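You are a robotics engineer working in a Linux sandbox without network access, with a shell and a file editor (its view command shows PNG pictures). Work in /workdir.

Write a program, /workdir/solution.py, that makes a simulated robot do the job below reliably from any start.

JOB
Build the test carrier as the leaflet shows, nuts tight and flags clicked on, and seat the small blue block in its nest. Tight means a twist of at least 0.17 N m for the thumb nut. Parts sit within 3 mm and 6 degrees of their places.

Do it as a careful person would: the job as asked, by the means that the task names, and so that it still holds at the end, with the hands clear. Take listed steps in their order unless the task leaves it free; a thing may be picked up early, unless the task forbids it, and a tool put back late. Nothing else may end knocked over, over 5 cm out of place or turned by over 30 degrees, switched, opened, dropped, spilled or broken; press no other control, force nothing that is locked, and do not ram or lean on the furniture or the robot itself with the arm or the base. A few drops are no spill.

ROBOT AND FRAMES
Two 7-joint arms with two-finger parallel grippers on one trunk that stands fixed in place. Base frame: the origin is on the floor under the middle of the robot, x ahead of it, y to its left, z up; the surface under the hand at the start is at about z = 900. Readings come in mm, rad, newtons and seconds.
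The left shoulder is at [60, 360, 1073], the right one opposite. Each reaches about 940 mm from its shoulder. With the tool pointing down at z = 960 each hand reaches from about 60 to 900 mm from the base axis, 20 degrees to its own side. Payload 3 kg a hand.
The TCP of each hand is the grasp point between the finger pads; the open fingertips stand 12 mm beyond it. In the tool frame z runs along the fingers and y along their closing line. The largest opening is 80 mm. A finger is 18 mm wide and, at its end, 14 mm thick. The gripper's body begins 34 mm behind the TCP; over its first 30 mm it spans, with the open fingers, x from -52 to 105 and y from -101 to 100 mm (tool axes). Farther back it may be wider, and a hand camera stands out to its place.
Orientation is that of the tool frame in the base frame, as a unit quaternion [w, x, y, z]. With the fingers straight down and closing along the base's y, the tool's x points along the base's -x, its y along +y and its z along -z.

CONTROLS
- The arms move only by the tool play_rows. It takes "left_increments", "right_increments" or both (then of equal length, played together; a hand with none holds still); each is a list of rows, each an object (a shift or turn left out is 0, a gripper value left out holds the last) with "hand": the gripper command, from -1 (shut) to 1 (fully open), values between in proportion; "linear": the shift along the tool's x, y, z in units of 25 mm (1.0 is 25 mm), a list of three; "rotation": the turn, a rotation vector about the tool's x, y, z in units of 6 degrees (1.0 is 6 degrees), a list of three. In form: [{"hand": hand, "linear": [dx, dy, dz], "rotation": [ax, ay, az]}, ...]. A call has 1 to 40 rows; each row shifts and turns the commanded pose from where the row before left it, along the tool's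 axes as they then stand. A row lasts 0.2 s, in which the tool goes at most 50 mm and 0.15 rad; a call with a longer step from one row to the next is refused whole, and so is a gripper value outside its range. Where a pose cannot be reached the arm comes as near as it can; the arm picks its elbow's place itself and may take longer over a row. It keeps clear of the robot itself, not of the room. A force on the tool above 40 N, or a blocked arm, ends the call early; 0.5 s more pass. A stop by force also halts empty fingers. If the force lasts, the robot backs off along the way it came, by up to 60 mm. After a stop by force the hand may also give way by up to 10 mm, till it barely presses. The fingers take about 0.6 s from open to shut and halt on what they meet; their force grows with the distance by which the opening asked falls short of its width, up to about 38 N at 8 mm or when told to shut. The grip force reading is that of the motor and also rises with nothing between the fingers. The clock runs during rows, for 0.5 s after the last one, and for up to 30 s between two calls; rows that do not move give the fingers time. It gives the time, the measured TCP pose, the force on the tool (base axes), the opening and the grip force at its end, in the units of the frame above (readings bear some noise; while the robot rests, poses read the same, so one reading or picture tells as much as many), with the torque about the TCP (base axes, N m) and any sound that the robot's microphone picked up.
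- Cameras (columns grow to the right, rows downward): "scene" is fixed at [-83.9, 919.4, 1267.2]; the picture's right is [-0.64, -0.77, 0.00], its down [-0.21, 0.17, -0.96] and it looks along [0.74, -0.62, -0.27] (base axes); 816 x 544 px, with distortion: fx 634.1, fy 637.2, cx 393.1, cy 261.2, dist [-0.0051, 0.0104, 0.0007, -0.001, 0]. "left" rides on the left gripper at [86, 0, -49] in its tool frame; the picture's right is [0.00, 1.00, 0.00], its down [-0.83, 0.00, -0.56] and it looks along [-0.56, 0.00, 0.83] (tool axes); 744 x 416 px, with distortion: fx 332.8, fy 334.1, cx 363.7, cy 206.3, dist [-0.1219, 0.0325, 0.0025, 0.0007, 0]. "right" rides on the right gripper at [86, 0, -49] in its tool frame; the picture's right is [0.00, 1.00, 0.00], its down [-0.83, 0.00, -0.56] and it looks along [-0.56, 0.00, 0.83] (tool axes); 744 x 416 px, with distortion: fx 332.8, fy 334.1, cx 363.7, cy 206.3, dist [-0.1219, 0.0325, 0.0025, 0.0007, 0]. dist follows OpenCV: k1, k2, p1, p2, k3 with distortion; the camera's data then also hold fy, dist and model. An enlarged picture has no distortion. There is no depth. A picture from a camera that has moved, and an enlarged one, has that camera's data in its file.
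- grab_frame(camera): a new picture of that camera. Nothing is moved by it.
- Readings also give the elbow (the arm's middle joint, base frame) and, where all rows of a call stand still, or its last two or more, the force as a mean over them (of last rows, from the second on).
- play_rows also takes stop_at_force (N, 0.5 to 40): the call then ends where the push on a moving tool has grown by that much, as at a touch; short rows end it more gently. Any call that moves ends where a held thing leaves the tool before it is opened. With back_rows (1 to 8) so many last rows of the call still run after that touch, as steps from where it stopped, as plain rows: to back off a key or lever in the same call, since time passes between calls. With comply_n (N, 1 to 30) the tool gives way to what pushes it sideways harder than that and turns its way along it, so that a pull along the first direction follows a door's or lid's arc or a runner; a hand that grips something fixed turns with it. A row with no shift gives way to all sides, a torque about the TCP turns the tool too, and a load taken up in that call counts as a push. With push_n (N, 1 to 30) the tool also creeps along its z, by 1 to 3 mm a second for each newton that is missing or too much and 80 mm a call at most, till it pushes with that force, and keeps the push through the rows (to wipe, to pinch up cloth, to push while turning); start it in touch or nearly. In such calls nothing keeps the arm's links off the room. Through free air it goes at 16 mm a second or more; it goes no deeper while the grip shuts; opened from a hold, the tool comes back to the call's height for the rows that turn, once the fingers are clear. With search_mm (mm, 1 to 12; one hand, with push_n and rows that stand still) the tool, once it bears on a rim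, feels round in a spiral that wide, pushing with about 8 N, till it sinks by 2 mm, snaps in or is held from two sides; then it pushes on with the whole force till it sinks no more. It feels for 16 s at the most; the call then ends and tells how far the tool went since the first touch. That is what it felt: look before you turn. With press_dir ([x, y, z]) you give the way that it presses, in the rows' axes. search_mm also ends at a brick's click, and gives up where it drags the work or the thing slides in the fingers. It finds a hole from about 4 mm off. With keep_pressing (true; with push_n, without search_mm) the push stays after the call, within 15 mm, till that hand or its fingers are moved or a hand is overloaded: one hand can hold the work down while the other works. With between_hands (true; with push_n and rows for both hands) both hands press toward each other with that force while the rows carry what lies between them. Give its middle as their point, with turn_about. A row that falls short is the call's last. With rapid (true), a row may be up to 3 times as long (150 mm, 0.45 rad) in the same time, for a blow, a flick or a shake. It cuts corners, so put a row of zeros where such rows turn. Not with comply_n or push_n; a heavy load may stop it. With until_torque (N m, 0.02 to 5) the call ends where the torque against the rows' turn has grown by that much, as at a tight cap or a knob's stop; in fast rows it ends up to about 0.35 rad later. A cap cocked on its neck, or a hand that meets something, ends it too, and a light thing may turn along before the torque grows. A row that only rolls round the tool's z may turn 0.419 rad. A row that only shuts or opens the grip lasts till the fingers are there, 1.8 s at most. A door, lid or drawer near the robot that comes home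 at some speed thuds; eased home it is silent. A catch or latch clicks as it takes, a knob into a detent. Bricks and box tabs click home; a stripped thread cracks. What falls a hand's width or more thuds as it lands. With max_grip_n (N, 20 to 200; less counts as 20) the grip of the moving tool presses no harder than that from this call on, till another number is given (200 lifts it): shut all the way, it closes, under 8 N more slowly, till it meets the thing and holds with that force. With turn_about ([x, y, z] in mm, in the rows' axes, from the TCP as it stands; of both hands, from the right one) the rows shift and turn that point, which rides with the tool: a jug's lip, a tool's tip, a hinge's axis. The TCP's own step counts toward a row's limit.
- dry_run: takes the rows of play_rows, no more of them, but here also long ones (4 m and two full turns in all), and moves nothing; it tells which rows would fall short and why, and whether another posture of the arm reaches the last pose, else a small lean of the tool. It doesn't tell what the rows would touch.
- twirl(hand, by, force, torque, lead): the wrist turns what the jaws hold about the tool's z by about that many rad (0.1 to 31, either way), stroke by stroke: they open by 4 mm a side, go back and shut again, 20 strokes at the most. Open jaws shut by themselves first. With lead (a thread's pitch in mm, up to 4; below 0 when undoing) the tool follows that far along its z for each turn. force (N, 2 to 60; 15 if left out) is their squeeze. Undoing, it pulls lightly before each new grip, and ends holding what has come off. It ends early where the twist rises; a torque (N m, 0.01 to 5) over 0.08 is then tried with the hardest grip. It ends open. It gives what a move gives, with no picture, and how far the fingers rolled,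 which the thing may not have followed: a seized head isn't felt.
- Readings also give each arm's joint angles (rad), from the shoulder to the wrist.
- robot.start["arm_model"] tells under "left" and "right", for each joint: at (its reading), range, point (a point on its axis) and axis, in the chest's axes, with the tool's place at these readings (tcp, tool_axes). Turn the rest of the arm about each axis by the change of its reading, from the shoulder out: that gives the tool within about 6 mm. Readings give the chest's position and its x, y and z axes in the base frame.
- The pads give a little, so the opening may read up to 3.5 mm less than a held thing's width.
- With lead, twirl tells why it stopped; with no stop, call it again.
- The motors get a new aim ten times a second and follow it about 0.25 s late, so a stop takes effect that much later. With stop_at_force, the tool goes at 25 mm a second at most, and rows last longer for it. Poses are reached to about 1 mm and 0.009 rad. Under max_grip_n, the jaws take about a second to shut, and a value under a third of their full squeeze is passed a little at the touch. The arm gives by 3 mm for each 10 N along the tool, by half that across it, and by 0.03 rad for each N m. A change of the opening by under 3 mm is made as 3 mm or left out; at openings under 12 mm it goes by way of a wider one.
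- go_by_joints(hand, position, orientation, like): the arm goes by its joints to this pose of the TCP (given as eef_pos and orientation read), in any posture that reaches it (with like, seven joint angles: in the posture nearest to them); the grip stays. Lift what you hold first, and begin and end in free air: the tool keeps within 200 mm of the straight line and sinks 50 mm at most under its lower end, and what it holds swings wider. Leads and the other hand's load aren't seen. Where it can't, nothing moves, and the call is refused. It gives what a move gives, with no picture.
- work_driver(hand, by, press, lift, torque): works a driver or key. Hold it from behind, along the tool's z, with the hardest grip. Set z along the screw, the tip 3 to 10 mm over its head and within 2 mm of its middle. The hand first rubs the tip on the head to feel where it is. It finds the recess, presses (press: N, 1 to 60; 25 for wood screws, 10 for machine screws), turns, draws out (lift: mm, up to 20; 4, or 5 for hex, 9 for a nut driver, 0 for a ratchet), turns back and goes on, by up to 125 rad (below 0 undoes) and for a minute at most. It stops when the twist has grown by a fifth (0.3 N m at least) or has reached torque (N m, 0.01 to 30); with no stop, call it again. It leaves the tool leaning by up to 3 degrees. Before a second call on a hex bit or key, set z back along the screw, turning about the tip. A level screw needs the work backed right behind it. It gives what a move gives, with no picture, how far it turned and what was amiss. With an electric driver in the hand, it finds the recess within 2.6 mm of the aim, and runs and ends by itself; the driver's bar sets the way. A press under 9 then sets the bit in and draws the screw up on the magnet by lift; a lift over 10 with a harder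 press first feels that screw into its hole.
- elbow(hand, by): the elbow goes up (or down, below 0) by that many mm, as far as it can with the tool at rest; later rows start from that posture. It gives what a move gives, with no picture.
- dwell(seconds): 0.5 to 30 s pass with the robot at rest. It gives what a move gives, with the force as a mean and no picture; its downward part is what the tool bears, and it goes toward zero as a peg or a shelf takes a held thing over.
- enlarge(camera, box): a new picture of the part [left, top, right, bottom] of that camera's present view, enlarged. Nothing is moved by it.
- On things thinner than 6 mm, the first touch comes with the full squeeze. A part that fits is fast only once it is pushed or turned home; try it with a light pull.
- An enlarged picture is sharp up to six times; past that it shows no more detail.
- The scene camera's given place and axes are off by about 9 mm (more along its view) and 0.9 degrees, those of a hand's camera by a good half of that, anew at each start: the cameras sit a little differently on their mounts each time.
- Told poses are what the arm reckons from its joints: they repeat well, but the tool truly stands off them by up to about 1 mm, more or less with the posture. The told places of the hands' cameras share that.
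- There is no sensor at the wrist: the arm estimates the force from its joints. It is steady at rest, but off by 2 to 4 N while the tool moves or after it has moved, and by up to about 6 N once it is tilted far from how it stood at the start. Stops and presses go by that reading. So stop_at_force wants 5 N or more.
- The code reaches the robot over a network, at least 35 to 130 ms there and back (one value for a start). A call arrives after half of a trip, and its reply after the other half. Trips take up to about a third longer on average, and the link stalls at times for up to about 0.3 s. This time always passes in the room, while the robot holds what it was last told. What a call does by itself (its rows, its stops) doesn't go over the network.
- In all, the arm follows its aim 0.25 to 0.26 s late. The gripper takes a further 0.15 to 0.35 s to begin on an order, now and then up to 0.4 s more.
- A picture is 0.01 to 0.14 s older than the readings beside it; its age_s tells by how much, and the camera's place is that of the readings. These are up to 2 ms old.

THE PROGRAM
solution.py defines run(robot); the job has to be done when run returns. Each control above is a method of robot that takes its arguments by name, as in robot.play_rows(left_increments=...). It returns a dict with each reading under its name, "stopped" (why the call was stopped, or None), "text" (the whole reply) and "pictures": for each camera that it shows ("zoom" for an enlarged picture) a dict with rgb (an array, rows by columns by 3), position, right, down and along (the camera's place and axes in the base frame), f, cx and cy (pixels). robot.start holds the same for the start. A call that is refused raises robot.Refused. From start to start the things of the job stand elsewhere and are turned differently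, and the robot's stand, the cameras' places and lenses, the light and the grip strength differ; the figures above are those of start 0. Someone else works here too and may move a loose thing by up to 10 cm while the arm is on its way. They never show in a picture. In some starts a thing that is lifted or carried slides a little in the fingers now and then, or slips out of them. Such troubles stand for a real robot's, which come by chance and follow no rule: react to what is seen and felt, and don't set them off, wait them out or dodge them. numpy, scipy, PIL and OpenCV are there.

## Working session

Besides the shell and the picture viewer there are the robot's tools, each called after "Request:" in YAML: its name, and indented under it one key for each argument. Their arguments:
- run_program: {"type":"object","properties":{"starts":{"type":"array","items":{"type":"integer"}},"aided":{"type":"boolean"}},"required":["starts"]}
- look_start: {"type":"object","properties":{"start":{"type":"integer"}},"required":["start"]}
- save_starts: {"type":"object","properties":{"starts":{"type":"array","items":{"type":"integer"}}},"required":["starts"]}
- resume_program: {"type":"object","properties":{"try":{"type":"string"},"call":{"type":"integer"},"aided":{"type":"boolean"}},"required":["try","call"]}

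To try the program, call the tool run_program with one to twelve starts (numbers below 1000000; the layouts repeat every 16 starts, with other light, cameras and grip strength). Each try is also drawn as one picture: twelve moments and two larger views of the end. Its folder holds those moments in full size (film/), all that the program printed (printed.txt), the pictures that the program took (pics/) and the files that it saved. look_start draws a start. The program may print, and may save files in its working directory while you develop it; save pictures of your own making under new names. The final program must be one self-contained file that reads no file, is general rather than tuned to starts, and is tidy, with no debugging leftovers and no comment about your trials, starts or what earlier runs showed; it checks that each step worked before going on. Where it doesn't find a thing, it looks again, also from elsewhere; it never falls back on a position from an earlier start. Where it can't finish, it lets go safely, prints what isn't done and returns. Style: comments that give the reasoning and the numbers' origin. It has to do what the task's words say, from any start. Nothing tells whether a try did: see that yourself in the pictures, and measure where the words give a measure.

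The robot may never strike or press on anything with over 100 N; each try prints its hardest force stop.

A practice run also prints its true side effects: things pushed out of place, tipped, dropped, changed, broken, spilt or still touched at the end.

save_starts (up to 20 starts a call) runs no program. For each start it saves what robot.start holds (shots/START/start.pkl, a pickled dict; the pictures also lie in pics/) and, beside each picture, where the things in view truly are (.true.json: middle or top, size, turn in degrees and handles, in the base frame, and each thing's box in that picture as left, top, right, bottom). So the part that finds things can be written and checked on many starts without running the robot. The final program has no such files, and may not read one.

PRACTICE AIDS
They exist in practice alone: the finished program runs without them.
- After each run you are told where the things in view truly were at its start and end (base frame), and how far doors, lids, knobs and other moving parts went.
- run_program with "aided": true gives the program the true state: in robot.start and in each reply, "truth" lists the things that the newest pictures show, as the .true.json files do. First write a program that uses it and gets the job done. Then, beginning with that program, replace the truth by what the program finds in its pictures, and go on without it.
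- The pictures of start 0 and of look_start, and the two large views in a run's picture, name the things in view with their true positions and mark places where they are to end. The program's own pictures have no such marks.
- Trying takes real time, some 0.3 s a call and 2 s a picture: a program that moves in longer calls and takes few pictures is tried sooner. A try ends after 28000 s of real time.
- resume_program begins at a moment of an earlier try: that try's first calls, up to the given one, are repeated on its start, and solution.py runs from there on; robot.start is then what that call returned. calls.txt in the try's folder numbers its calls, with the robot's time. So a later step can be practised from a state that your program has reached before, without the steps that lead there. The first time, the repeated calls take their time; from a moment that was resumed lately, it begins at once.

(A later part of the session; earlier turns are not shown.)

```bash
cd /workdir; cat src/40_arm.py src/50_plan.py
```

```text
# ---------------------------------------------------------------------------------------- arms

DOWN = turn('y', 180)   # the tool with its fingers straight down and its camera towards -x
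FULL_FRAME = [0, 0, 744, 416]

# What stands out from the fingers, in the tool frame, measured in pictures of the hand.
HAND = [box((-19, 19), (-102, 102), (-64, -34)), box((-24, 24), (-102, 102), (-100, -64)),   # body
        box((-53, -24), (-17, 17), (-85, -47)),     # plug
        box((73, 111), (-16, 16), (-86, -48)),      # camera
        box((24, 80), (-10, 10), (-100, -68)),      # its stalk
        box((-24, 24), (-100, 92), (-165, -100)),   # lead and guide handle
        cylinder(45, (-260, -100))]                 # last link
# The links' lengths follow from the arm model's joint points.
UPPER_ARM, FOREARM, WRIST_ASIDE, WRIST_BEHIND = 326.6, 392.8, 88.0, 207.0
LINK_RADIUS, BULGE = 55.0, 75.0   # the forearm bulges to its left at the wrist
LONGEST_STRETCH = UPPER_ARM + FOREARM - 4   # just short of the straight arm
SCANT = -2.0    # the least room that will do: it leaves the hand 2 mm
PLENTY = 22.0   # more room than this makes no difference


class Cloud:
    """Points all over some things, to measure room against. For work around one place, low
    points far from it are left out: no part of the arm comes down there."""

    def __init__(self, things, place=None):
        points = np.vstack([np.zeros((0, 3))] + [thing.points() for thing in things])
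        if place is not None:
            points = points[4 * (points[:, 2] - COUNTER) > np.hypot(*(points[:, :2] - place[:2, 3]).T) - 125]
        self.points = points[np.argsort(points[:, 2])].T.astype(np.float32, order='C')

    def above(self, z):
        return self.points[:, np.searchsorted(self.points[2], np.float32(z - PLENTY)):]

    def gap(self, solids, pose):
        """How near the solids of something at this pose come to a point or to the counter."""
        lowest, back = min(solid.lowest(pose) for solid in solids), inverse(pose).astype(np.float32)
        least = min(PLENTY, lowest - COUNTER)
        points = back[:3, :3] @ self.above(lowest) + back[:3, 3:]
        bounds = np.array([solid.bounds for solid in solids], np.float32) + np.float32([[[-PLENTY]], [[PLENTY]]])
        points = points[:, ((points > bounds[:, 0].min(0)) & (points < bounds[:, 1].max(0))).all(0)]
        for solid, (low, high) in zip(solids, bounds):
            near = points[:, ((points > low) & (points < high)).all(0)]
            if near.size:
                least = min(least, solid.distance(near.T).min())
        return least

    def link_gap(self, start, end):
        """The same for a link of the arm between two points."""
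        points = self.above(min(start[2], end[2]) - LINK_RADIUS) - np.float32(start)[:, None]
        link = np.float32(end - start)
        aside = points - link[:, None] * np.clip(link @ points / (link @ link), 0, 1)
        return np.sqrt((aside * aside).sum(0).min(initial=1e6)) - LINK_RADIUS


class Arm(Thing):
    """One arm with its gripper and camera. As a thing it is the tool frame, which carries parts."""

    def __init__(self, robot, side, readings):
        self.robot, self.side, self.readings, self.on = robot, side, readings, None
        self.camera = Thing(None, nominal_mount())
        self.aim = self.pose   # rows start from the pose last asked for, not from the one reached
        self.way_back, self.has_heard_snap = [], False
        model = robot.start['arm_model'][side]
        self.shoulder = np.add(readings['chest position'], model['point'][0])
        self.outward = np.sign(self.shoulder[1])
        self.waiting = shift(340, 520 * self.outward, 1250) @ DOWN   # out of the other arm's way
        # The last joint turns with the tool's yaw against the arm's own heading.
        limits = np.degrees(model['range'][6]) * np.sign(model['axis'][6][2])
        self.middle_roll, self.most_roll = limits.mean(), np.ptp(limits) / 2 - 14

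    @property
    def local(self):
        w, *xyz = self.readings[self.side + '_orientation']
        pose = shift(*self.readings[self.side + '_eef_pos'])
        pose[:3, :3] = Rotation.from_quat([*xyz, w]).as_matrix()
        return pose

    @property
    def opening(self):
        return self.readings[self.side + '_width']

    @property
    def is_squeezing(self):
        return self.readings[self.side + '_finger_force'] > 3   # open fingers read 0.1 N

    # Poses are blended as place, roll, tilt and lean, so that the last joint stays in its range.

    def numbers(self, pose):
        axes = pose @ DOWN
        roll = wrap(heading(axes[:, 0]) - heading(pose[:3, 3] - self.shoulder) - self.middle_roll)
        return np.array([*pose[:3, 3], roll, np.degrees(np.arcsin(-axes[2, 0])), heading(axes[2, 2:0:-1])])

    def pose_of(self, numbers):
        yaw = numbers[3] + heading(numbers[:3] - self.shoulder) + self.middle_roll
        return shift(*numbers[:3]) @ turn('z', yaw) @ turn('y', numbers[4]) @ turn('x', numbers[5]) @ DOWN

    def between(self, start, end, step, angle):
        """The poses after start up to end, at most a step and an angle apart."""
        first = self.numbers(start)
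        way = self.numbers(end) - first
        # The hand swings with the arm, and fastest where it passes nearest to the shoulder.
        headings = heading((first[:3] + np.linspace(0, 1, 17)[:, None] * way[:3] - self.shoulder).T)
        swing = np.abs(16 * wrap(np.diff(headings)) + way[3]).max()
        count = int(max(np.linalg.norm(way[:3]) / step, np.hypot(swing + abs(way[5]), way[4]) / angle)) + 1
        return [self.pose_of(first + way * k / count) for k in range(1, count + 1)]

    def joints(self, tool):
        """Where the last joint and the wrist are for this tool pose."""
        axis = tool[:3, 2]
        last = tool[:3, 3] - WRIST_BEHIND * axis
        back = self.shoulder - last
        return last, last + WRIST_ASIDE * unit(back - (back @ axis) * axis)

    def stretch(self, tool):
        return np.linalg.norm(self.joints(tool)[1] - self.shoulder)

    def reserve(self, tool):
        """How far within the arm's reach a pose is; below 0 it is out of reach. More than 340 mm
        over the middle, the hand would meet the other arm where that one waits."""
        stretch = self.stretch(tool)
        return min(LONGEST_STRETCH - stretch, stretch - 290, tool[1, 3] * self.outward + 340,
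                   self.most_roll - abs(self.numbers(tool)[3]))

    def links(self, tool):
        """The ends of the wrist's and the forearm's links for this tool pose, with the elbow up."""
        last, wrist = self.joints(tool)
        stretch, ahead = self.stretch(tool), unit(wrist - self.shoulder)
        along = (stretch ** 2 + UPPER_ARM ** 2 - FOREARM ** 2) / (2 * stretch)
        aside = np.sqrt(max(0.0, UPPER_ARM ** 2 - along ** 2))
        elbow = self.shoulder + along * ahead + aside * unit((0, 0, 1) - ahead[2] * ahead)
        bulge = wrist + BULGE * unit(np.cross(ahead, tool[:3, 2]))
        return (last, wrist), (wrist, elbow), (bulge, (wrist + elbow) / 2)

    def room(self, tools, opening, cloud, hopeless=SCANT):
        """The least room that the arm has at any of these poses, beyond what the errors of seeing
        and moving need. The fingers' place is known best and they have to work close to things,
        so their millimetres count threefold. Once it is less than hopeless, no more is measured."""
        def rooms():
            yield from map(self.reserve, tools)
            for tool in tools:
                yield cloud.gap(HAND, tool) - 4
                yield 3 * (cloud.gap(fingers(round(opening)).solids, tool) - 1)
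                yield min(cloud.link_gap(*ends) for ends in self.links(tool)) - 6

        least = PLENTY
        for room in rooms():
            least = min(least, room)
            if least < hopeless:
                break
        return least

    def call(self, control, **arguments):
        try:
            reply = getattr(self.robot, control)(**arguments)
        except self.robot.Refused as refusal:
            raise Trouble(f'the robot has refused a call ({refusal})') from refusal
        self.readings.update(reply)
        self.has_heard_snap |= 'snap' in reply['text']
        if reply['stopped'] or control == 'twirl':
            self.aim = self.pose
        if 'left the tool' in (reply['stopped'] or ''):
            raise Slip(f'a part has slipped out of the {self.side} hand')
        return reply

    def play(self, rows, **options):
        """Plays rows, in as many calls as they need, and gives the last reply."""
        for first in range(0, len(rows), 40):
            reply = self.call('play_rows', **{self.side + '_increments': rows[first:first + 40]}, **options)
            if reply['stopped']:
                break
        return reply

    def follow(self, poses, opening=None, stop_at=None):
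        """Goes through the poses, one to a row. With stop_at it ends at a push of so many
        newtons; without, it has to get there."""
        rows = []
        for before, after in zip([self.aim] + poses, poses):
            step = inverse(before) @ after
            rows.append({'linear': list(step[:3, 3] / 25),
                         'rotation': list(Rotation.from_matrix(step[:3, :3]).as_rotvec(degrees=True) / 6)})
        if opening is not None:
            rows[0]['hand'] = opening / 40 - 1
        # The arm lags: two still rows let it come to rest.
        reply = self.play(rows, stop_at_force=stop_at) if stop_at else self.play(rows + [{}, {}])
        if stop_at and reply['stopped']:   # the robot's aim is then the point of the way that the tool has reached
            nearest = min(poses, key=lambda pose: np.linalg.norm((pose - self.pose)[:3, 3]))
            self.aim = raised(nearest, self.pose[2, 3] - nearest[2, 3])
            return reply
        miss = np.linalg.norm((self.pose - poses[-1])[:3, 3])
        if reply['stopped'] or miss > 8:
            self.aim = self.pose
            raise Trouble(f"the {self.side} hand stopped {miss:.0f} mm short ({reply['stopped']})")
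        self.aim = poses[-1]
        return reply

    def move(self, *goals, speed=200, **how):
        """Goes straight from goal to goal, at speed mm/s."""
        poses = [self.aim]
        for goal in goals:
            poses += self.between(poses[-1], goal, speed / 5, 7)
        return self.follow(poses[1:], **how)

    def glide(self, *goals, **how):
        """A move from free air. It counts from where the tool is, which takes out the arm's error."""
        self.aim = self.pose
        return self.move(*goals, **how)

    def roll(self, angle, lead=0.0):
        """Turns the tool about its z, and follows a thread of this pitch."""
        count = int(abs(angle) / 23) + 1   # a row may roll by 24 degrees
        return self.follow([self.aim @ turn('z', angle * k / count) @ shift(z=lead * angle / 360 * k / count)
                            for k in range(1, count + 1)])

    @property
    def is_twisted(self):
        """On long ways the first and third joints can turn against each other, till they near their limits."""
        return np.abs(self.readings[self.side + '_joint angles'][0:3:2]).max() > 1.6

    def untwist(self):
        """Takes on the posture that the arm had at the start, with the tool where it is."""
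        position, orientation = (self.readings[self.side + key] for key in ('_eef_pos', '_orientation'))
        self.call('go_by_joints', hand=self.side, position=position, orientation=orientation,
                  like=self.robot.start[self.side + '_joint angles'])
        self.aim = self.pose

    def grip(self, opening):
        return self.play([{'hand': opening / 40 - 1}])

    def look(self):
        """A picture from the hand's camera. An enlarged one comes without distortion."""
        picture = self.call('enlarge', camera=self.side, box=FULL_FRAME)['pictures']['zoom']
        return View(picture, self.pose, self.camera, self.opening)


# ------------------------------------------------------------------------------------ planning

CARRY = COUNTER + 100      # a carried part's underside: over the bar's cups and the carrier's nuts
OVER_ALL = COUNTER + 340   # a hand this high clears the leaflet and the bottles
GRASP_PLAY, RELEASE_PLAY = 15, 9   # the fingers open this much wider than the part
AMPLE = 7.0                # room that leaves nothing to wish for
RELAY = 40.0               # the cost of setting a part down to grasp it anew
FLAT_VIEW = -12            # with the tool tilted lower, a part and its seat are seen ever flatter
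# How far the tool can tilt close to the counter, till the camera or the plug would touch it.
TILT_RANGES = (-32, 55), (-24, 50), (-16, 45)


class Grip(NamedTuple):
    """How a part is held: the pads close on its width at height over its underside, with the
    line that lies depth beyond the TCP, at one of the offsets along the part's x. At a pinch
    they may grip spare mm higher, and askew by skew degrees, which turns the part as they close."""
    width: float
    height: float
    depth: float
    spare: float
    offsets: tuple = (0,)
    skew: float = 8


# Parts are held as deep as the fingertips may go when the part is home, so that they can slide a
# little without falling. The puck is held by its nest, off the middle so that the fingers miss its pins.
GRIPS = {
    BRACKET: Grip(28, 2.5, 5.5, 4.5, (0, 22, -22, 44, -44), 12),
    SPACER: Grip(18, 10.5, 6, 5),
    PUCK: Grip(54.6, 17.5, 5.5, 4, (17, -17)),
    WASHER: Grip(18, 1.5, 5, 4),
    NUT: Grip(25, 20.5, 5.5, 4),
    FLAG: Grip(15, 18.5, 5, 6),
    BLOCK: Grip(45, 39.5, 5, 4, (0, 13, -13), 28),
}


class Seat(NamedTuple):
    """Where a part goes: a pose on its base. It meets its stud, pin or nest at mouth mm over that
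    pose, and may be let go at any of the heights in slides, to slide the rest of the way."""
    shape: Shape
    base: Thing
    local: np.ndarray
    mouth: float
    slides: tuple = (0,)

    @property
    def pose(self):
        return self.base.pose @ self.local

    def claim(self, part):
        """Takes a part that has been found in this seat as being there. Only a nut can be lower."""
        off = inverse(self.pose) @ part.pose
        yaw = heading(off[:, 0])
        skew = wrap(yaw, self.shape.period) if self.shape.period else 0
        if part.is_upright() and np.hypot(*off[:2, 3]) < 3 and off[2, 3] < 2.5 and abs(skew) < 6:
            sunk = min(0.0, off[2, 3]) * (self.shape is NUT)
            part.put(self.pose @ shift(z=sunk) @ turn('z', yaw - skew), self.base)


def tilt_of(held):
    """How far the tool has to tilt for a part that it holds at this pose to stand upright."""
    return heading((-held[2, 2], held[0, 2]))


def effort(arm, tool):
    """What speaks against a pose: a nearly straight arm feels badly, and a long roll takes time."""
    roll = abs(arm.numbers(tool)[3] - arm.numbers(arm.pose)[3])
    return 0.2 * max(0.0, arm.stretch(tool) - 675) + 0.01 * roll


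def squeeze(room):
    """What speaks against a pose with so little room."""
    return 2.5 * max(0.0, AMPLE - room) + 10 * max(0.0, -room)


def cheapest(options, *further_costs):
    """Of options (cost, choice), the choice whose cost plus further costs is least, with that sum.
    The further costs are dear to work out, so choices that cannot win are passed over."""
    best, least = None, np.inf
    for total, choice in sorted(options, key=lambda option: option[0]):
        for further_cost in further_costs:
            if total < least:
                total += further_cost(choice)
        if total < least:
            best, least = choice, total
    return best, least


def plan_placing(arm, held, seat, cloud):
    """For a part that sits in the hand at pose held: by how much to turn it about its seat's axis
    and how far over the seat to let go (None if there is no way), and what that costs."""
    aiming = 0.6 * max(0.0, FLAT_VIEW - tilt_of(held)) ** 2 if seat.mouth else 0.0
    if aiming > 2 * RELAY:
        return None, np.inf
    width, rise = GRIPS[seat.shape].width, CARRY - seat.pose[2, 3]
    tools = {yaw: seat.pose @ turn('z', yaw) @ inverse(held) for yaw in range(0, 360, seat.shape.period or 15)}

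    def tightness(choice):
        way = [raised(tools[choice[0]], z) for z in (choice[1], (choice[1] + rise) / 2, rise)]
        room = arm.room(way, width + RELEASE_PLAY, cloud)
        if room > SCANT:
            room = min(room, arm.room(way[:1], width - 1, cloud))
        return squeeze(room) if room > SCANT else np.inf

    costs = {yaw: aiming + effort(arm, raised(tool, rise)) for yaw, tool in tools.items()}
    return cheapest([(costs[yaw] + 0.4 * (slide - seat.slides[0]), (yaw, slide))
                     for yaw in tools for slide in seat.slides], tightness)


def is_alike_all_round(part):
    return not part.shape.period and abs(part.pose[2, 2]) > 0.9


class Grasp:
    """A way to take a part. Its bends say how it departs from the plain grasp from straight above:
    offset along the part, skew, tilt about the closing line, lean across it, a shallower hold,
    a wider opening, and a step aside on the way up, as from under the leaflet. A part that lies
    close along something can be taken by its ends, at a yaw of 90 or 270, and laid in the open."""
    COSTS = np.array([0.25, 0.8, 0.35, 1.2, 1.5, 0.3, 0.3])   # for each mm or degree of a bend
    STRIDES = np.array([8, 6, 8, 5, 2, 4, 25])                # telling changes of the bends

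    def __init__(self, arm, part, yaw, bends):
        self.is_by_ends, length = part.is_lying() and yaw % 180 > 0, part.shape.height
        self.grip = grip = Grip(length, length / 2, 5, 0) if self.is_by_ends else GRIPS[part.shape]
        most = np.array([max(4, *grip.offsets), grip.skew, 60, 14, grip.spare, 80 - GRASP_PLAY - grip.width, 60])
        least = np.array([*-most[:4], 0, -8, -most[6]])
        self.arm, self.part, self.yaw, self.bends = arm, part, yaw, np.clip(bends, least, most)
        offset, skew, tilt, lean, shallow, wider, self.aside = self.bends
        self.opening = grip.width + GRASP_PLAY + wider
        line = part.pose @ turn('z', yaw - 90 * self.is_by_ends) @ shift(offset, 0, grip.height + shallow)
        line = line @ turn('y', heading(line[2, 2::-2]))   # from above, also if the part lies on its side
        self.pinch = apply(inverse(part.pose), line[:3, 3])
        tool = line @ turn('z', skew + 90 * self.is_by_ends) @ turn('y', tilt) @ turn('x', lean)
        tool = tool @ DOWN @ shift(z=-grip.depth)
        # A thin part that lies on the counter itself is taken with the very tips.
        tips = min(pad.lowest(tool) for pad in fingers(round(self.opening)).solids)
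        self.tool = raised(tool, np.clip(COUNTER + 1.2 - tips, 0, max(0.0, FINGERTIP - grip.depth - shallow)))
        self.needs_tips = part.points()[:, 2].max() < COUNTER + 7
        # The way up: first straight, till the fingertips are clear of the part's place.
        step = self.aside * unit(self.tool[:2, 1])
        rise = max(60, CARRY - min(solid.lowest(part.pose) for solid in part.shape.solids))
        stops = [(0, 0), (0, 16)] + [(0.5, 26), (1, 36)] * bool(self.aside)
        self.lifts = [shift(*(share * step), z) for share, z in stops + [(1, 55), (1, rise)]]
        self.way = [lift @ self.tool for lift in self.lifts]
        self.price = np.abs(self.bends) @ self.COSTS + effort(arm, self.way[-1]) + 4 * RELAY * self.is_by_ends
        if is_alike_all_round(part):   # then a skew is only another yaw
            self.price -= abs(skew) * self.COSTS[1]
        self.room, self.cost = -np.inf, np.inf

    def weigh(self, everything, others, hopeless=-15.0):
        """Works out the room and the cost among all things, and all others than the part."""
        self.room = self.arm.room(self.way, self.opening, everything, hopeless)
        if self.room >= hopeless:
            self.room = min(self.room, self.arm.room(self.way[:1], self.grip.width, others, hopeless))
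            for lift in self.lifts[2:4] if self.aside else ():
                self.room = min(self.room, others.gap(self.part.shape.solids, lift @ self.part.pose) - 3)
        self.cost = self.price + squeeze(self.room)
        return self

    def improved(self, clouds, tries, chance):
        """The best grasp that so many small changes at random lead to."""
        best = self
        for _ in range(tries):
            change = chance.normal(size=7) * self.STRIDES * (chance.random(7) < 0.4) * chance.uniform(0.1, 1)
            bends = np.where(chance.random(7) < 0.1, 0, best.bends + change)   # some bends prove needless
            other, hopeless = Grasp(self.arm, self.part, self.yaw, bends), min(best.room, AMPLE) - 4
            if other.price < best.cost and other.weigh(*clouds, hopeless).cost < best.cost and other.room >= hopeless:
                best = other
        return best


def clouds_for(part, things):
    return Cloud(things, part.pose), Cloud([thing for thing in things if thing is not part], part.pose)


def plan_grasp(arms, part, seat, things, failed=(), thorough=True):
    """The best grasp of a part (None if there is no room for any), and its cost. If it may be, it
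    is one that takes the part straight to its seat, or else one that can set it down upright.
    Grasps like those that have failed are shunned."""
    grip, clouds, onward_costs = GRIPS[part.shape], clouds_for(part, things), {}
    at_seat = seat and Cloud([thing for thing in things if thing is not part], seat.pose)

    def onward(grasp):
        if grasp.room <= SCANT:
            return np.inf
        kind = grasp.arm, grasp.yaw * (not is_alike_all_round(part)), *grasp.bends[:5].round()
        if kind not in onward_costs:
            held = inverse(grasp.tool) @ part.pose
            relay = RELAY + 2 * abs(tilt_of(held) - np.clip(tilt_of(held), *TILT_RANGES[0]))
            direct = plan_placing(grasp.arm, held, seat, at_seat)[1] if seat and part.pose[2, 2] > 0.7 else np.inf
            onward_costs[kind] = min(direct, relay)
        return onward_costs[kind]

    def handicap(grasp):   # changing arms takes time
        alike = [other.arm is grasp.arm and np.abs(other.tool - grasp.tool)[:3, :3].max() < 0.4 for other in failed]
        return 4 * (grasp.arm is not arms[0]) + 20 * sum(alike)

    def seeds(lean, wider):
        yaws = range(0, 360, 15 if is_alike_all_round(part) else part.shape.period or 180 - 90 * part.is_lying())
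        return [Grasp(arm, part, yaw, (offset, 0, tilt, lean, shallow, wider, 0))
                for arm, yaw, offset, shallow in itertools.product(arms, yaws, grip.offsets, (0, grip.spare - 1))
                for tilt in (0, 12, -12, 24, -24, 36, 45, 55)]

    pool = seeds(0, 0)
    best, cost = cheapest([(grasp.price + handicap(grasp), grasp) for grasp in pool],
                          lambda grasp: squeeze(grasp.weigh(*clouds).room), onward)
    if thorough and not (best and best.room > AMPLE - 2):
        # Where it is tight, many grasps are bent a little, and the more promising ones further.
        if not best:
            pool += [grasp.weigh(*clouds) for lean in (-10, 10) for grasp in seeds(lean, -7)]
        chance = np.random.default_rng(0)
        for count, tries in ((24, 20), (10, 40), (5, 80), (3, 150)):
            pool = sorted(pool, key=lambda grasp: grasp.cost + handicap(grasp))[:count]
            pool = [grasp.improved(clouds, tries, chance) for grasp in pool]
        best, cost = cheapest([(grasp.cost + handicap(grasp), grasp) for grasp in pool + [best] if grasp], onward)
    return best, cost


def ways_to_stand(part):
    """The ways to set down a part that is in a hand: by how many degrees it falls short of
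    standing upright, and the pose in the tool frame of the level spot under it and the fingers."""
    tilts = {np.clip(tilt_of(part.local), *limits) for limits in TILT_RANGES}
    for tool in [inverse(part.local)] + [turn('y', tilt) @ DOWN for tilt in tilts]:
        pose = tool @ part.local
        points = apply(pose, part.shape.points)
        foot = min(points[:, 2].min(), *(pad.lowest(tool) - 3 for pad in fingers(0).solids))
        if min(solid.lowest(tool) for solid in HAND) > foot + 2:
            spot = shift(*points[:, :2].mean(0), foot) @ turn('z', heading(pose[:, 0]))
            yield np.degrees(np.arccos(min(1.0, pose[2, 2]))), inverse(tool) @ spot


def plan_staging(arms, part, seat, others, places, bounds):
    """Where and how to set down a part that is in a hand, so that it can be grasped well from
    there: the tool's pose, and by how many degrees the part then falls short of standing upright."""
    arm, shape, cloud = part.on, part.shape, Cloud(others)
    obstacles, footprint = KDTree(np.vstack([cloud.points[:2].T, bounds])), shape.points[::len(shape.points) // 60]
    ways, options = list(ways_to_stand(part)), []
    for number, place in enumerate(places):
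        spot = shift(*place, COUNTER) @ turn('z', 37 * number)   # each place is tried with another turn
        if (gap := obstacles.query(apply(spot, footprint)[:, :2])[0].min()) > 12:
            cost = 0.3 * max(0, 70 - gap) + 0.02 * apart(spot, part.pose)
            options += [(cost + 2 * short, spot, short, held) for short, held in ways]

    def feasible():
        for cost, spot, short, held in sorted(options, key=lambda option: option[0]):
            placing, more = plan_placing(arm, held, Seat(shape, Thing(None, spot), np.eye(4), 0), cloud)
            if placing:
                yield cost + more, (spot, spot @ turn('z', placing[0]) @ inverse(held), short)

    def regrasp(choice):
        there = Thing(shape, choice[0])
        cost = plan_grasp(arms, there, seat, others + [there], thorough=False)[1] - RELAY * (seat is None)
        return np.clip(cost - 10, 0, 10 * RELAY)   # a plain grasp costs up to 10

    best, _ = cheapest(itertools.islice(feasible(), 40), regrasp)
    if not best:
        raise Trouble(f'there is no room to set the {shape.name} down')
    return best[1:]


def routes(arm, start, goal):
    """Ways between two poses, the shortest first: straight, higher up, or by a place nearer the
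    robot, where the hand does its turning."""
    first, last = arm.numbers(start), arm.numbers(goal)
    ways = [[goal]]
    for z in (max(first[2], last[2]), CARRY + 90, OVER_ALL):
        up, over = raised(start, z - first[2]), raised(goal, z - last[2])
        ways.append([up, over, goal])
        for x, y in itertools.product((600, 480, 360), (-150, 0, 150, 300)):
            turning = [arm.pose_of(np.r_[x, y * arm.outward, z, ends[3:]]) for ends in (first, last)]
            ways += [turning + [goal], turning + [over, goal], [up] + turning + [goal]]
    return sorted(ways, key=lambda way: sum(np.linalg.norm((b - a)[:3, 3]) for a, b in zip([start] + way, way)))


def plan_route(arm, goal, things):
    """Poses that lead to the goal clear of everything, or None if there is no way. Out of a
    corner, the hand first goes back the way it came."""
    cloud = Cloud([thing for thing in things if thing.on is not arm])
    loads = [thing for thing in things if thing.on is arm]
    opening = arm.opening if loads else 80

    def room(tool):
        gaps = [cloud.gap(load.shape.solids, tool @ load.local) for load in loads]
        return min([arm.room([tool], opening, cloud, -np.inf)] + gaps)

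    # Near its ends a route cannot have much more room than they have.
    ends = [(end[:3, 3], room(end) - 2) for end in (arm.pose, goal)]

    def is_clear(way, wanted):
        return all(room(pose) >= min(wanted, *(least + 0.05 * np.linalg.norm(pose[:3, 3] - place) for place, least in ends))
                   for a, b in itertools.pairwise(way) for pose in arm.between(a, b, 15, 8))

    for retreat, wanted in itertools.product(([arm.pose], [arm.pose] + arm.way_back), (12, 4)):
        if is_clear(retreat, wanted):
            for route in routes(arm, retreat[-1], goal):
                if is_clear(retreat[-1:] + route, wanted):
                    return retreat[1:] + route
    return None


def plan_look(arm, point, height, slant, things, avoid=()):
    """A tool pose at this height from which the camera looks at the point, about so many degrees
    off the vertical and not from the side of any of the poses to avoid; None if there is none."""
    options = []
    for yaw, tilt in itertools.product(range(0, 360, 15), (20, 10, 0, -10, -20)):
        tool = shift(z=height) @ turn('z', yaw) @ turn('y', tilt) @ DOWN
        eye = tool @ arm.camera.local
        spot = eye[:3, 3] + eye[:3, 2] * (point[2] - eye[2, 3]) / eye[2, 2]
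        tool = shift(*(point - spot)) @ tool
        if all(tool[:3, 1] @ other[:3, 1] < 0.5 for other in avoid):
            options.append((0.2 * abs(CAMERA_SLANT - tilt - slant) + effort(arm, tool), tool))
    cloud = Cloud(things)
    return cheapest(options, lambda tool: 0.0 if arm.room([tool], 80, cloud) > 12 else np.inf)[0]
```

```bash
cd /workdir; cat src/60_bench.py
```

```text
# ----------------------------------------------------------------------- keeping track of things

# What is looked for after the jig and the leaflet: shape, how many, and on what height it stands.
# Large things come first, so that their details are not taken for small parts.
OBSTACLES = ((CUP, 3), (MEASURE, 1))
PARTS = (BRACKET, 1, REST), (PUCK, 1, 0), (BLOCK, 1, 0), (NUT, 2, 0), (FLAG, 2, 0), (LOADED_RAIL, 1, 0), (SPACER, 2, 0)
WORK_AREA = (300, 1050), (-450, 550)
LOOKOUTS = ((450, 260, OVER_ALL, 12), (450, 100, OVER_ALL, 12), (620, 100, OVER_ALL - 20, 6),
            (620, 260, OVER_ALL - 20, 6))   # x, y to the arm's own side, z and tilt
# A thing matches with 0.7 to 1 if its pose is right, with about 0.5 if it is there but a little
# different, and with up to 0.3 if it is not there at all.
GOOD_MATCH, PRESENT = 0.62, 0.42


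def around(pose, reach):
    return [(middle - reach, middle + reach) for middle in pose[:2, 3]]


class Bench:
    """What is known of the things on the counter, and the looking that keeps it up to date."""

    def __init__(self, robot):
        readings = dict(robot.start)
        self.arms = [Arm(robot, side, readings) for side in ('left', 'right')]   # the one at work first
        self.seen, self.lost, self.jig, self.counter = [], [], None, None

    @property
    def things(self):
        """The things whose places are known."""
        return [thing for thing in self.seen if not any(lost in thing.carriers() for lost in self.lost)]

    def others(self, part):
        return [thing for thing in self.things if thing is not part]

    def all(self, shape):
        return [thing for thing in self.seen if thing.shape is shape]

    def lose(self, thing):
        """Notes that a thing is not where it was thought to be."""
        thing.put(thing.pose)
        self.lost.append(thing)

    def load(self, arm):
        """The part in this hand, if any. If the fingers have shut on nothing, it is lost."""
        for part in self.things:
            if part.on is arm and arm.opening < 1.5:
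                self.lose(part)
            if part.on is arm:
                return part
        return None

    def go(self, arm, goal, opening=80):
        """Takes a hand to the goal by a clear way. An empty one opens meanwhile."""
        opening = None if self.load(arm) else opening
        route = plan_route(arm, goal, self.things)
        if not route:
            raise Trouble(f'the {arm.side} hand has no clear way to {goal[:3, 3].round()}')
        arm.way_back = [arm.pose, *route][::-1]
        arm.glide(*route, opening=opening)

    def travel(self, arm, goal, opening=80):
        """The same, after the other hand has made room."""
        if arm is not self.arms[0]:
            self.go(self.arms[0], self.arms[0].waiting)
            self.arms.reverse()
        if arm.is_twisted:
            self.go(arm, raised(arm.waiting, 60))   # the hand may sink by 50 mm meanwhile
            arm.untwist()
        self.go(arm, goal, opening)

    def look_at(self, place, heights, arms, slant=0, earlier=()):
        """A view of a place from another side than the earlier views, or None if none can be had."""
        for height, arm in itertools.product(heights, arms):
            tool = plan_look(arm, place[:3, 3], height, slant, self.things, [view.tool for view in earlier])
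            if tool is not None and plan_route(arm, tool, self.things):
                self.travel(arm, tool)
                return arm.look()
        return None

    def look_round(self, place, height=CARRY + 110, slant=0):
        """Up to three views of a place from different sides; from high up till the leaflet is found."""
        views, heights = [], (height, OVER_ALL) if self.all(LEAFLET) else (OVER_ALL,)
        while len(views) < 3 and (view := self.look_at(place, heights, list(self.arms), slant, views)):
            views.append(view)
        return views

    def overview(self, arm):
        views = []
        for x, y, z, tilt in LOOKOUTS:
            self.travel(arm, shift(x, 10 + y * arm.outward, z) @ turn('y', tilt) @ DOWN)
            views.append(arm.look())
        find_fingers(views)
        return views

    def calibrate(self, views):
        """Fits the cameras' mounts so that all these views agree on the jig and on the fingers."""
        freedom = {view.camera: (3, 3, 3, 0.6, 0.6, 0.6) for view in views}
        freedom[self.jig] = (5, 5, 0.5, 0, 0, 3)
        return fit([(view, thing) for view in views for thing in (self.jig, view.fingers)], freedom, (4, 2.5, 1.5, 1))

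    def recheck(self, views, place, least=PRESENT):
        """Brings the loose things round a place up to date. Gives those that ought to show and do not."""
        missing = []
        for thing in self.things:
            is_near = thing.on is None and apart(thing.pose, place) < 130 + thing.shape.radius
            if is_near and is_in_view(thing, views, self.things):
                before = thing.pose
                if settle(thing, views, self.things) < least:
                    thing.put(before)
                    missing.append(thing)
        return missing

    def refind(self, overhead, place):
        """Follows the things round a place that have been shifted too. One that does not show
        anywhere is taken to be covered."""
        missing = self.recheck(overhead.views, place, GOOD_MATCH)
        for thing in list(missing):
            if thing.shape in (JIG, LEAFLET) or any(apart(other.pose, thing.pose) < 10 for other in self.others(thing)):
                continue
            levels = {COUNTER, round(thing.points()[:, 2].min())}
            near = [other for other in self.others(thing) if other not in missing or other.shape is thing.shape]
            for again in overhead.find(thing.shape, 1, near, thing.shape.stances(levels)):
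                if apart(again.pose, thing.pose) < 110:
                    thing.put(again.pose)
                    missing.remove(thing)

    def search(self, shape, near, **how):
        """Looks for one more thing of this shape from several sides: round a place, there again
        from lower down, and then all over the counter."""
        grid = [shift(x, y) for x in (480, 720) for y in (-280, -40, 200, 440)]
        grid.sort(key=lambda place: apart(place, near))
        for place, height in [(near, 110), (near, 40)] + [(place, 110) for place in grid]:
            for _ in range(2):   # what shows far off the middle has to show again from close by
                place = shift(*place[:2, 3], COUNTER)
                if not (views := self.look_round(place, CARRY + height)):
                    break
                overhead = Overhead(views, *around(place, 110 + height + shape.radius), self.all(LEAFLET))
                self.refind(overhead, place)
                if not (found := overhead.find(shape, 1, self.things, **how)):
                    break
                if apart(found[0].pose, place) < 70:
                    return found[0]
                place = found[0].pose
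        raise Gone(f'the {shape.name} is nowhere to be seen')

    def gather(self, overhead, shape, count, **how):
        """Finds so many things of a shape: in the overhead picture, or else by looking again."""
        self.seen += overhead.find(shape, count, self.things, **how)
        while len(self.all(shape)) < count:
            self.seen.append(self.search(shape, shift(600, 100), **how))
        return self.all(shape)

    def survey(self):
        """Finds all things, and with the jig's pattern the true places of the hands' cameras."""
        left, right = self.arms
        for arm in self.arms:
            arm.move(raised(arm.pose, max(0.0, OVER_ALL - arm.pose[2, 3])))
        self.go(right, right.waiting)
        views = self.overview(left)
        self.jig, = self.gather(Overhead(views, *WORK_AREA, []), JIG, 1, least=0.9)
        self.calibrate(views)
        views += self.overview(right)
        self.calibrate(views)
        overhead = Overhead(views, (300, 1000), (-100, 900), [])
        stand, = self.gather(overhead, LEAFLET, 1, yaws=np.arange(-110, -69, 1.5), least=0.9)   # it faces the robot
        self.seen.append(Thing(BOTTLES, turn('z', -heading(stand.pose[:, 0])), stand))
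        for arm in right, left:   # only a close view tells a camera's turn from its shift
            view = self.look_at(raised(self.jig.pose, DECK), (CARRY + 20, CARRY + 70), [arm])
            if view:
                self.calibrate([view])
        settle(stand, views, [], 8.0)
        overhead = Overhead(views, *WORK_AREA, [stand])
        for shape, count in OBSTACLES:
            self.seen += overhead.find(shape, count, self.things)
        for shape, count, height in PARTS:
            first = self.gather(overhead, shape, count, stances=[shift(z=COUNTER + height)])[0]
            if shape is BRACKET:
                self.seen.append(Thing(REST_BAR, raised(first.pose, -REST)))
            if shape is LOADED_RAIL:
                first.shape = RAIL
                self.seen += [Thing(WASHER, first.pose @ shift(s * ON_RAIL, 0, REST)) for s in SIDES]
        self.counter = overhead.bare_counter([thing for thing in self.things if thing.shape in GRIPS])

    def relocate(self, part, heights=()):
        """Finds a part that has been moved or has fallen. It may rest in any of its stances, on the
        counter, on something near or at one of these heights, or it may lean on something."""
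        levels = {COUNTER, *heights}
        for thing in self.things:
            can_bear = thing.on or thing.shape in (JIG, REST_BAR, RAIL, PUCK)
            if can_bear and apart(thing.pose, part.pose) < 110 + thing.shape.radius:
                levels |= {thing.pose[2, 3] + solid.bounds[1][2, 0] for solid in thing.shape.solids}
        stances = part.shape.stances({round(level) for level in levels})
        part.put(self.search(part.shape, part.pose, stances=stances, may_lean=True).pose)
        self.lost.remove(part)
        if part.is_lying():   # from above, a lying spacer looks square and a flag's ends look alike
            middle = shift(*part.middle())
            views = self.look_round(middle, CARRY + 10, 45)
            ways = [Thing(part.shape, middle @ turn('z', yaw) @ inverse(middle) @ part.pose @ shift(y=aside))
                    for yaw in (0, 90, 180, 270) for aside in (0, 3, -3)]
            part.put(max(ways, key=lambda way: settle(way, views, self.others(part))).pose)

    def relocate_jig(self):
        """Finds the jig after it has been moved, by the uppermost large thing of the carrier."""
        marker = max(self.jig_marks(), key=lambda thing: thing.pose[2, 3])
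        found = self.search(marker.shape, marker.pose, stances=[shift(z=marker.pose[2, 3])], least=0.9)
        if found.pose[:3, 0] @ marker.pose[:3, 0] < 0:
            found.put(found.pose @ turn('z', 180))
        self.jig.put(found.pose @ inverse(marker.pose) @ self.jig.pose)
        self.lost.remove(self.jig)

    def jig_marks(self):
        return [self.jig] + [thing for thing in self.seen if thing.on is self.jig and thing.shape in (BRACKET, PUCK)]

    def find_jig(self, views, doubtful=None):
        """Measures where the jig stands, by its belt and by the large parts on it, but for a
        doubtful one. Says whether it is still about where it was."""
        marks = [thing for thing in self.jig_marks() if thing is not doubtful]
        before = [thing.local for thing in marks]
        self.jig.put(raised(self.jig.pose, COUNTER - self.jig.pose[2, 3]))
        freedom = {thing: (0.3, 0.3, 0.2, 0, 0, 0.4) for thing in marks} | {self.jig: (3, 3, 0.6, 0, 0, 2)}
        if fit(list(itertools.product(views, marks)), freedom, (3, 2, 1), self.things) >= GOOD_MATCH:
            return True
        for thing, local in zip(marks, before):
            thing.local = local
        return False

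    def check_jig(self, view):
        if not self.find_jig([view]):
            self.lose(self.jig)
            raise Trouble('the jig is not where it was')

    def find_hold(self, view, part, guesses=()):
        """Measures how a part sits in the fingers and gives the match. It may sit as it did, or as
        one of the guesses says, or it may have slid down or swung between the pads. The less
        likely a way is, the better it has to match."""
        arm = part.on
        pinch = arm.pose @ shift(z=GRIPS[part.shape].depth)

        def attempt(start, doubt):
            hold = Thing(None, shift(*pinch[:3, 3]) @ turn('z', heading(pinch[:, 1]) - 90))
            part.put(start, hold)
            match = fit([(view, part)], {hold: (0.6, 0.25, 1.2, 4, 2, 1.5)}, (2.5, 1.5, 1, 0.6))
            part.put(part.pose, arm)
            # Seen edge-on, all of a flat part's edges would fall on any one line in the picture.
            is_edge_on = part.shape.height < 6 and abs(tilt_of(part.local) + CAMERA_SLANT) < 6
            return match - doubt - is_edge_on, match, part.pose

        def best(*results):
            return max(results, key=lambda result: result[0])

        result = best(attempt(part.pose, 0), *(attempt(arm.pose @ held, 0.02) for held in guesses))
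        start, stride = result[2], min(10, 200 / part.shape.radius)   # degrees that move its ends by 3.5 mm
        for slide, swing in itertools.product(range(0, 13, 3), range(-4, 5)):
            if result[0] < 1 - (doubt := 0.06 + 0.03 * abs(swing)):
                swung = pinch @ turn('y', swing * stride) @ inverse(pinch) @ start
                result = best(result, attempt(raised(swung, -slide), doubt))
        part.put(result[2], arm)
        return result[1]

    def check_hold(self, view, part, guesses=()):
        if not self.load(part.on):
            raise Slip(f'the {part.shape.name} has slipped out')
        if self.find_hold(view, part, guesses) < GOOD_MATCH:
            raise Trouble(f'the {part.shape.name} cannot be made out between the fingers')
```

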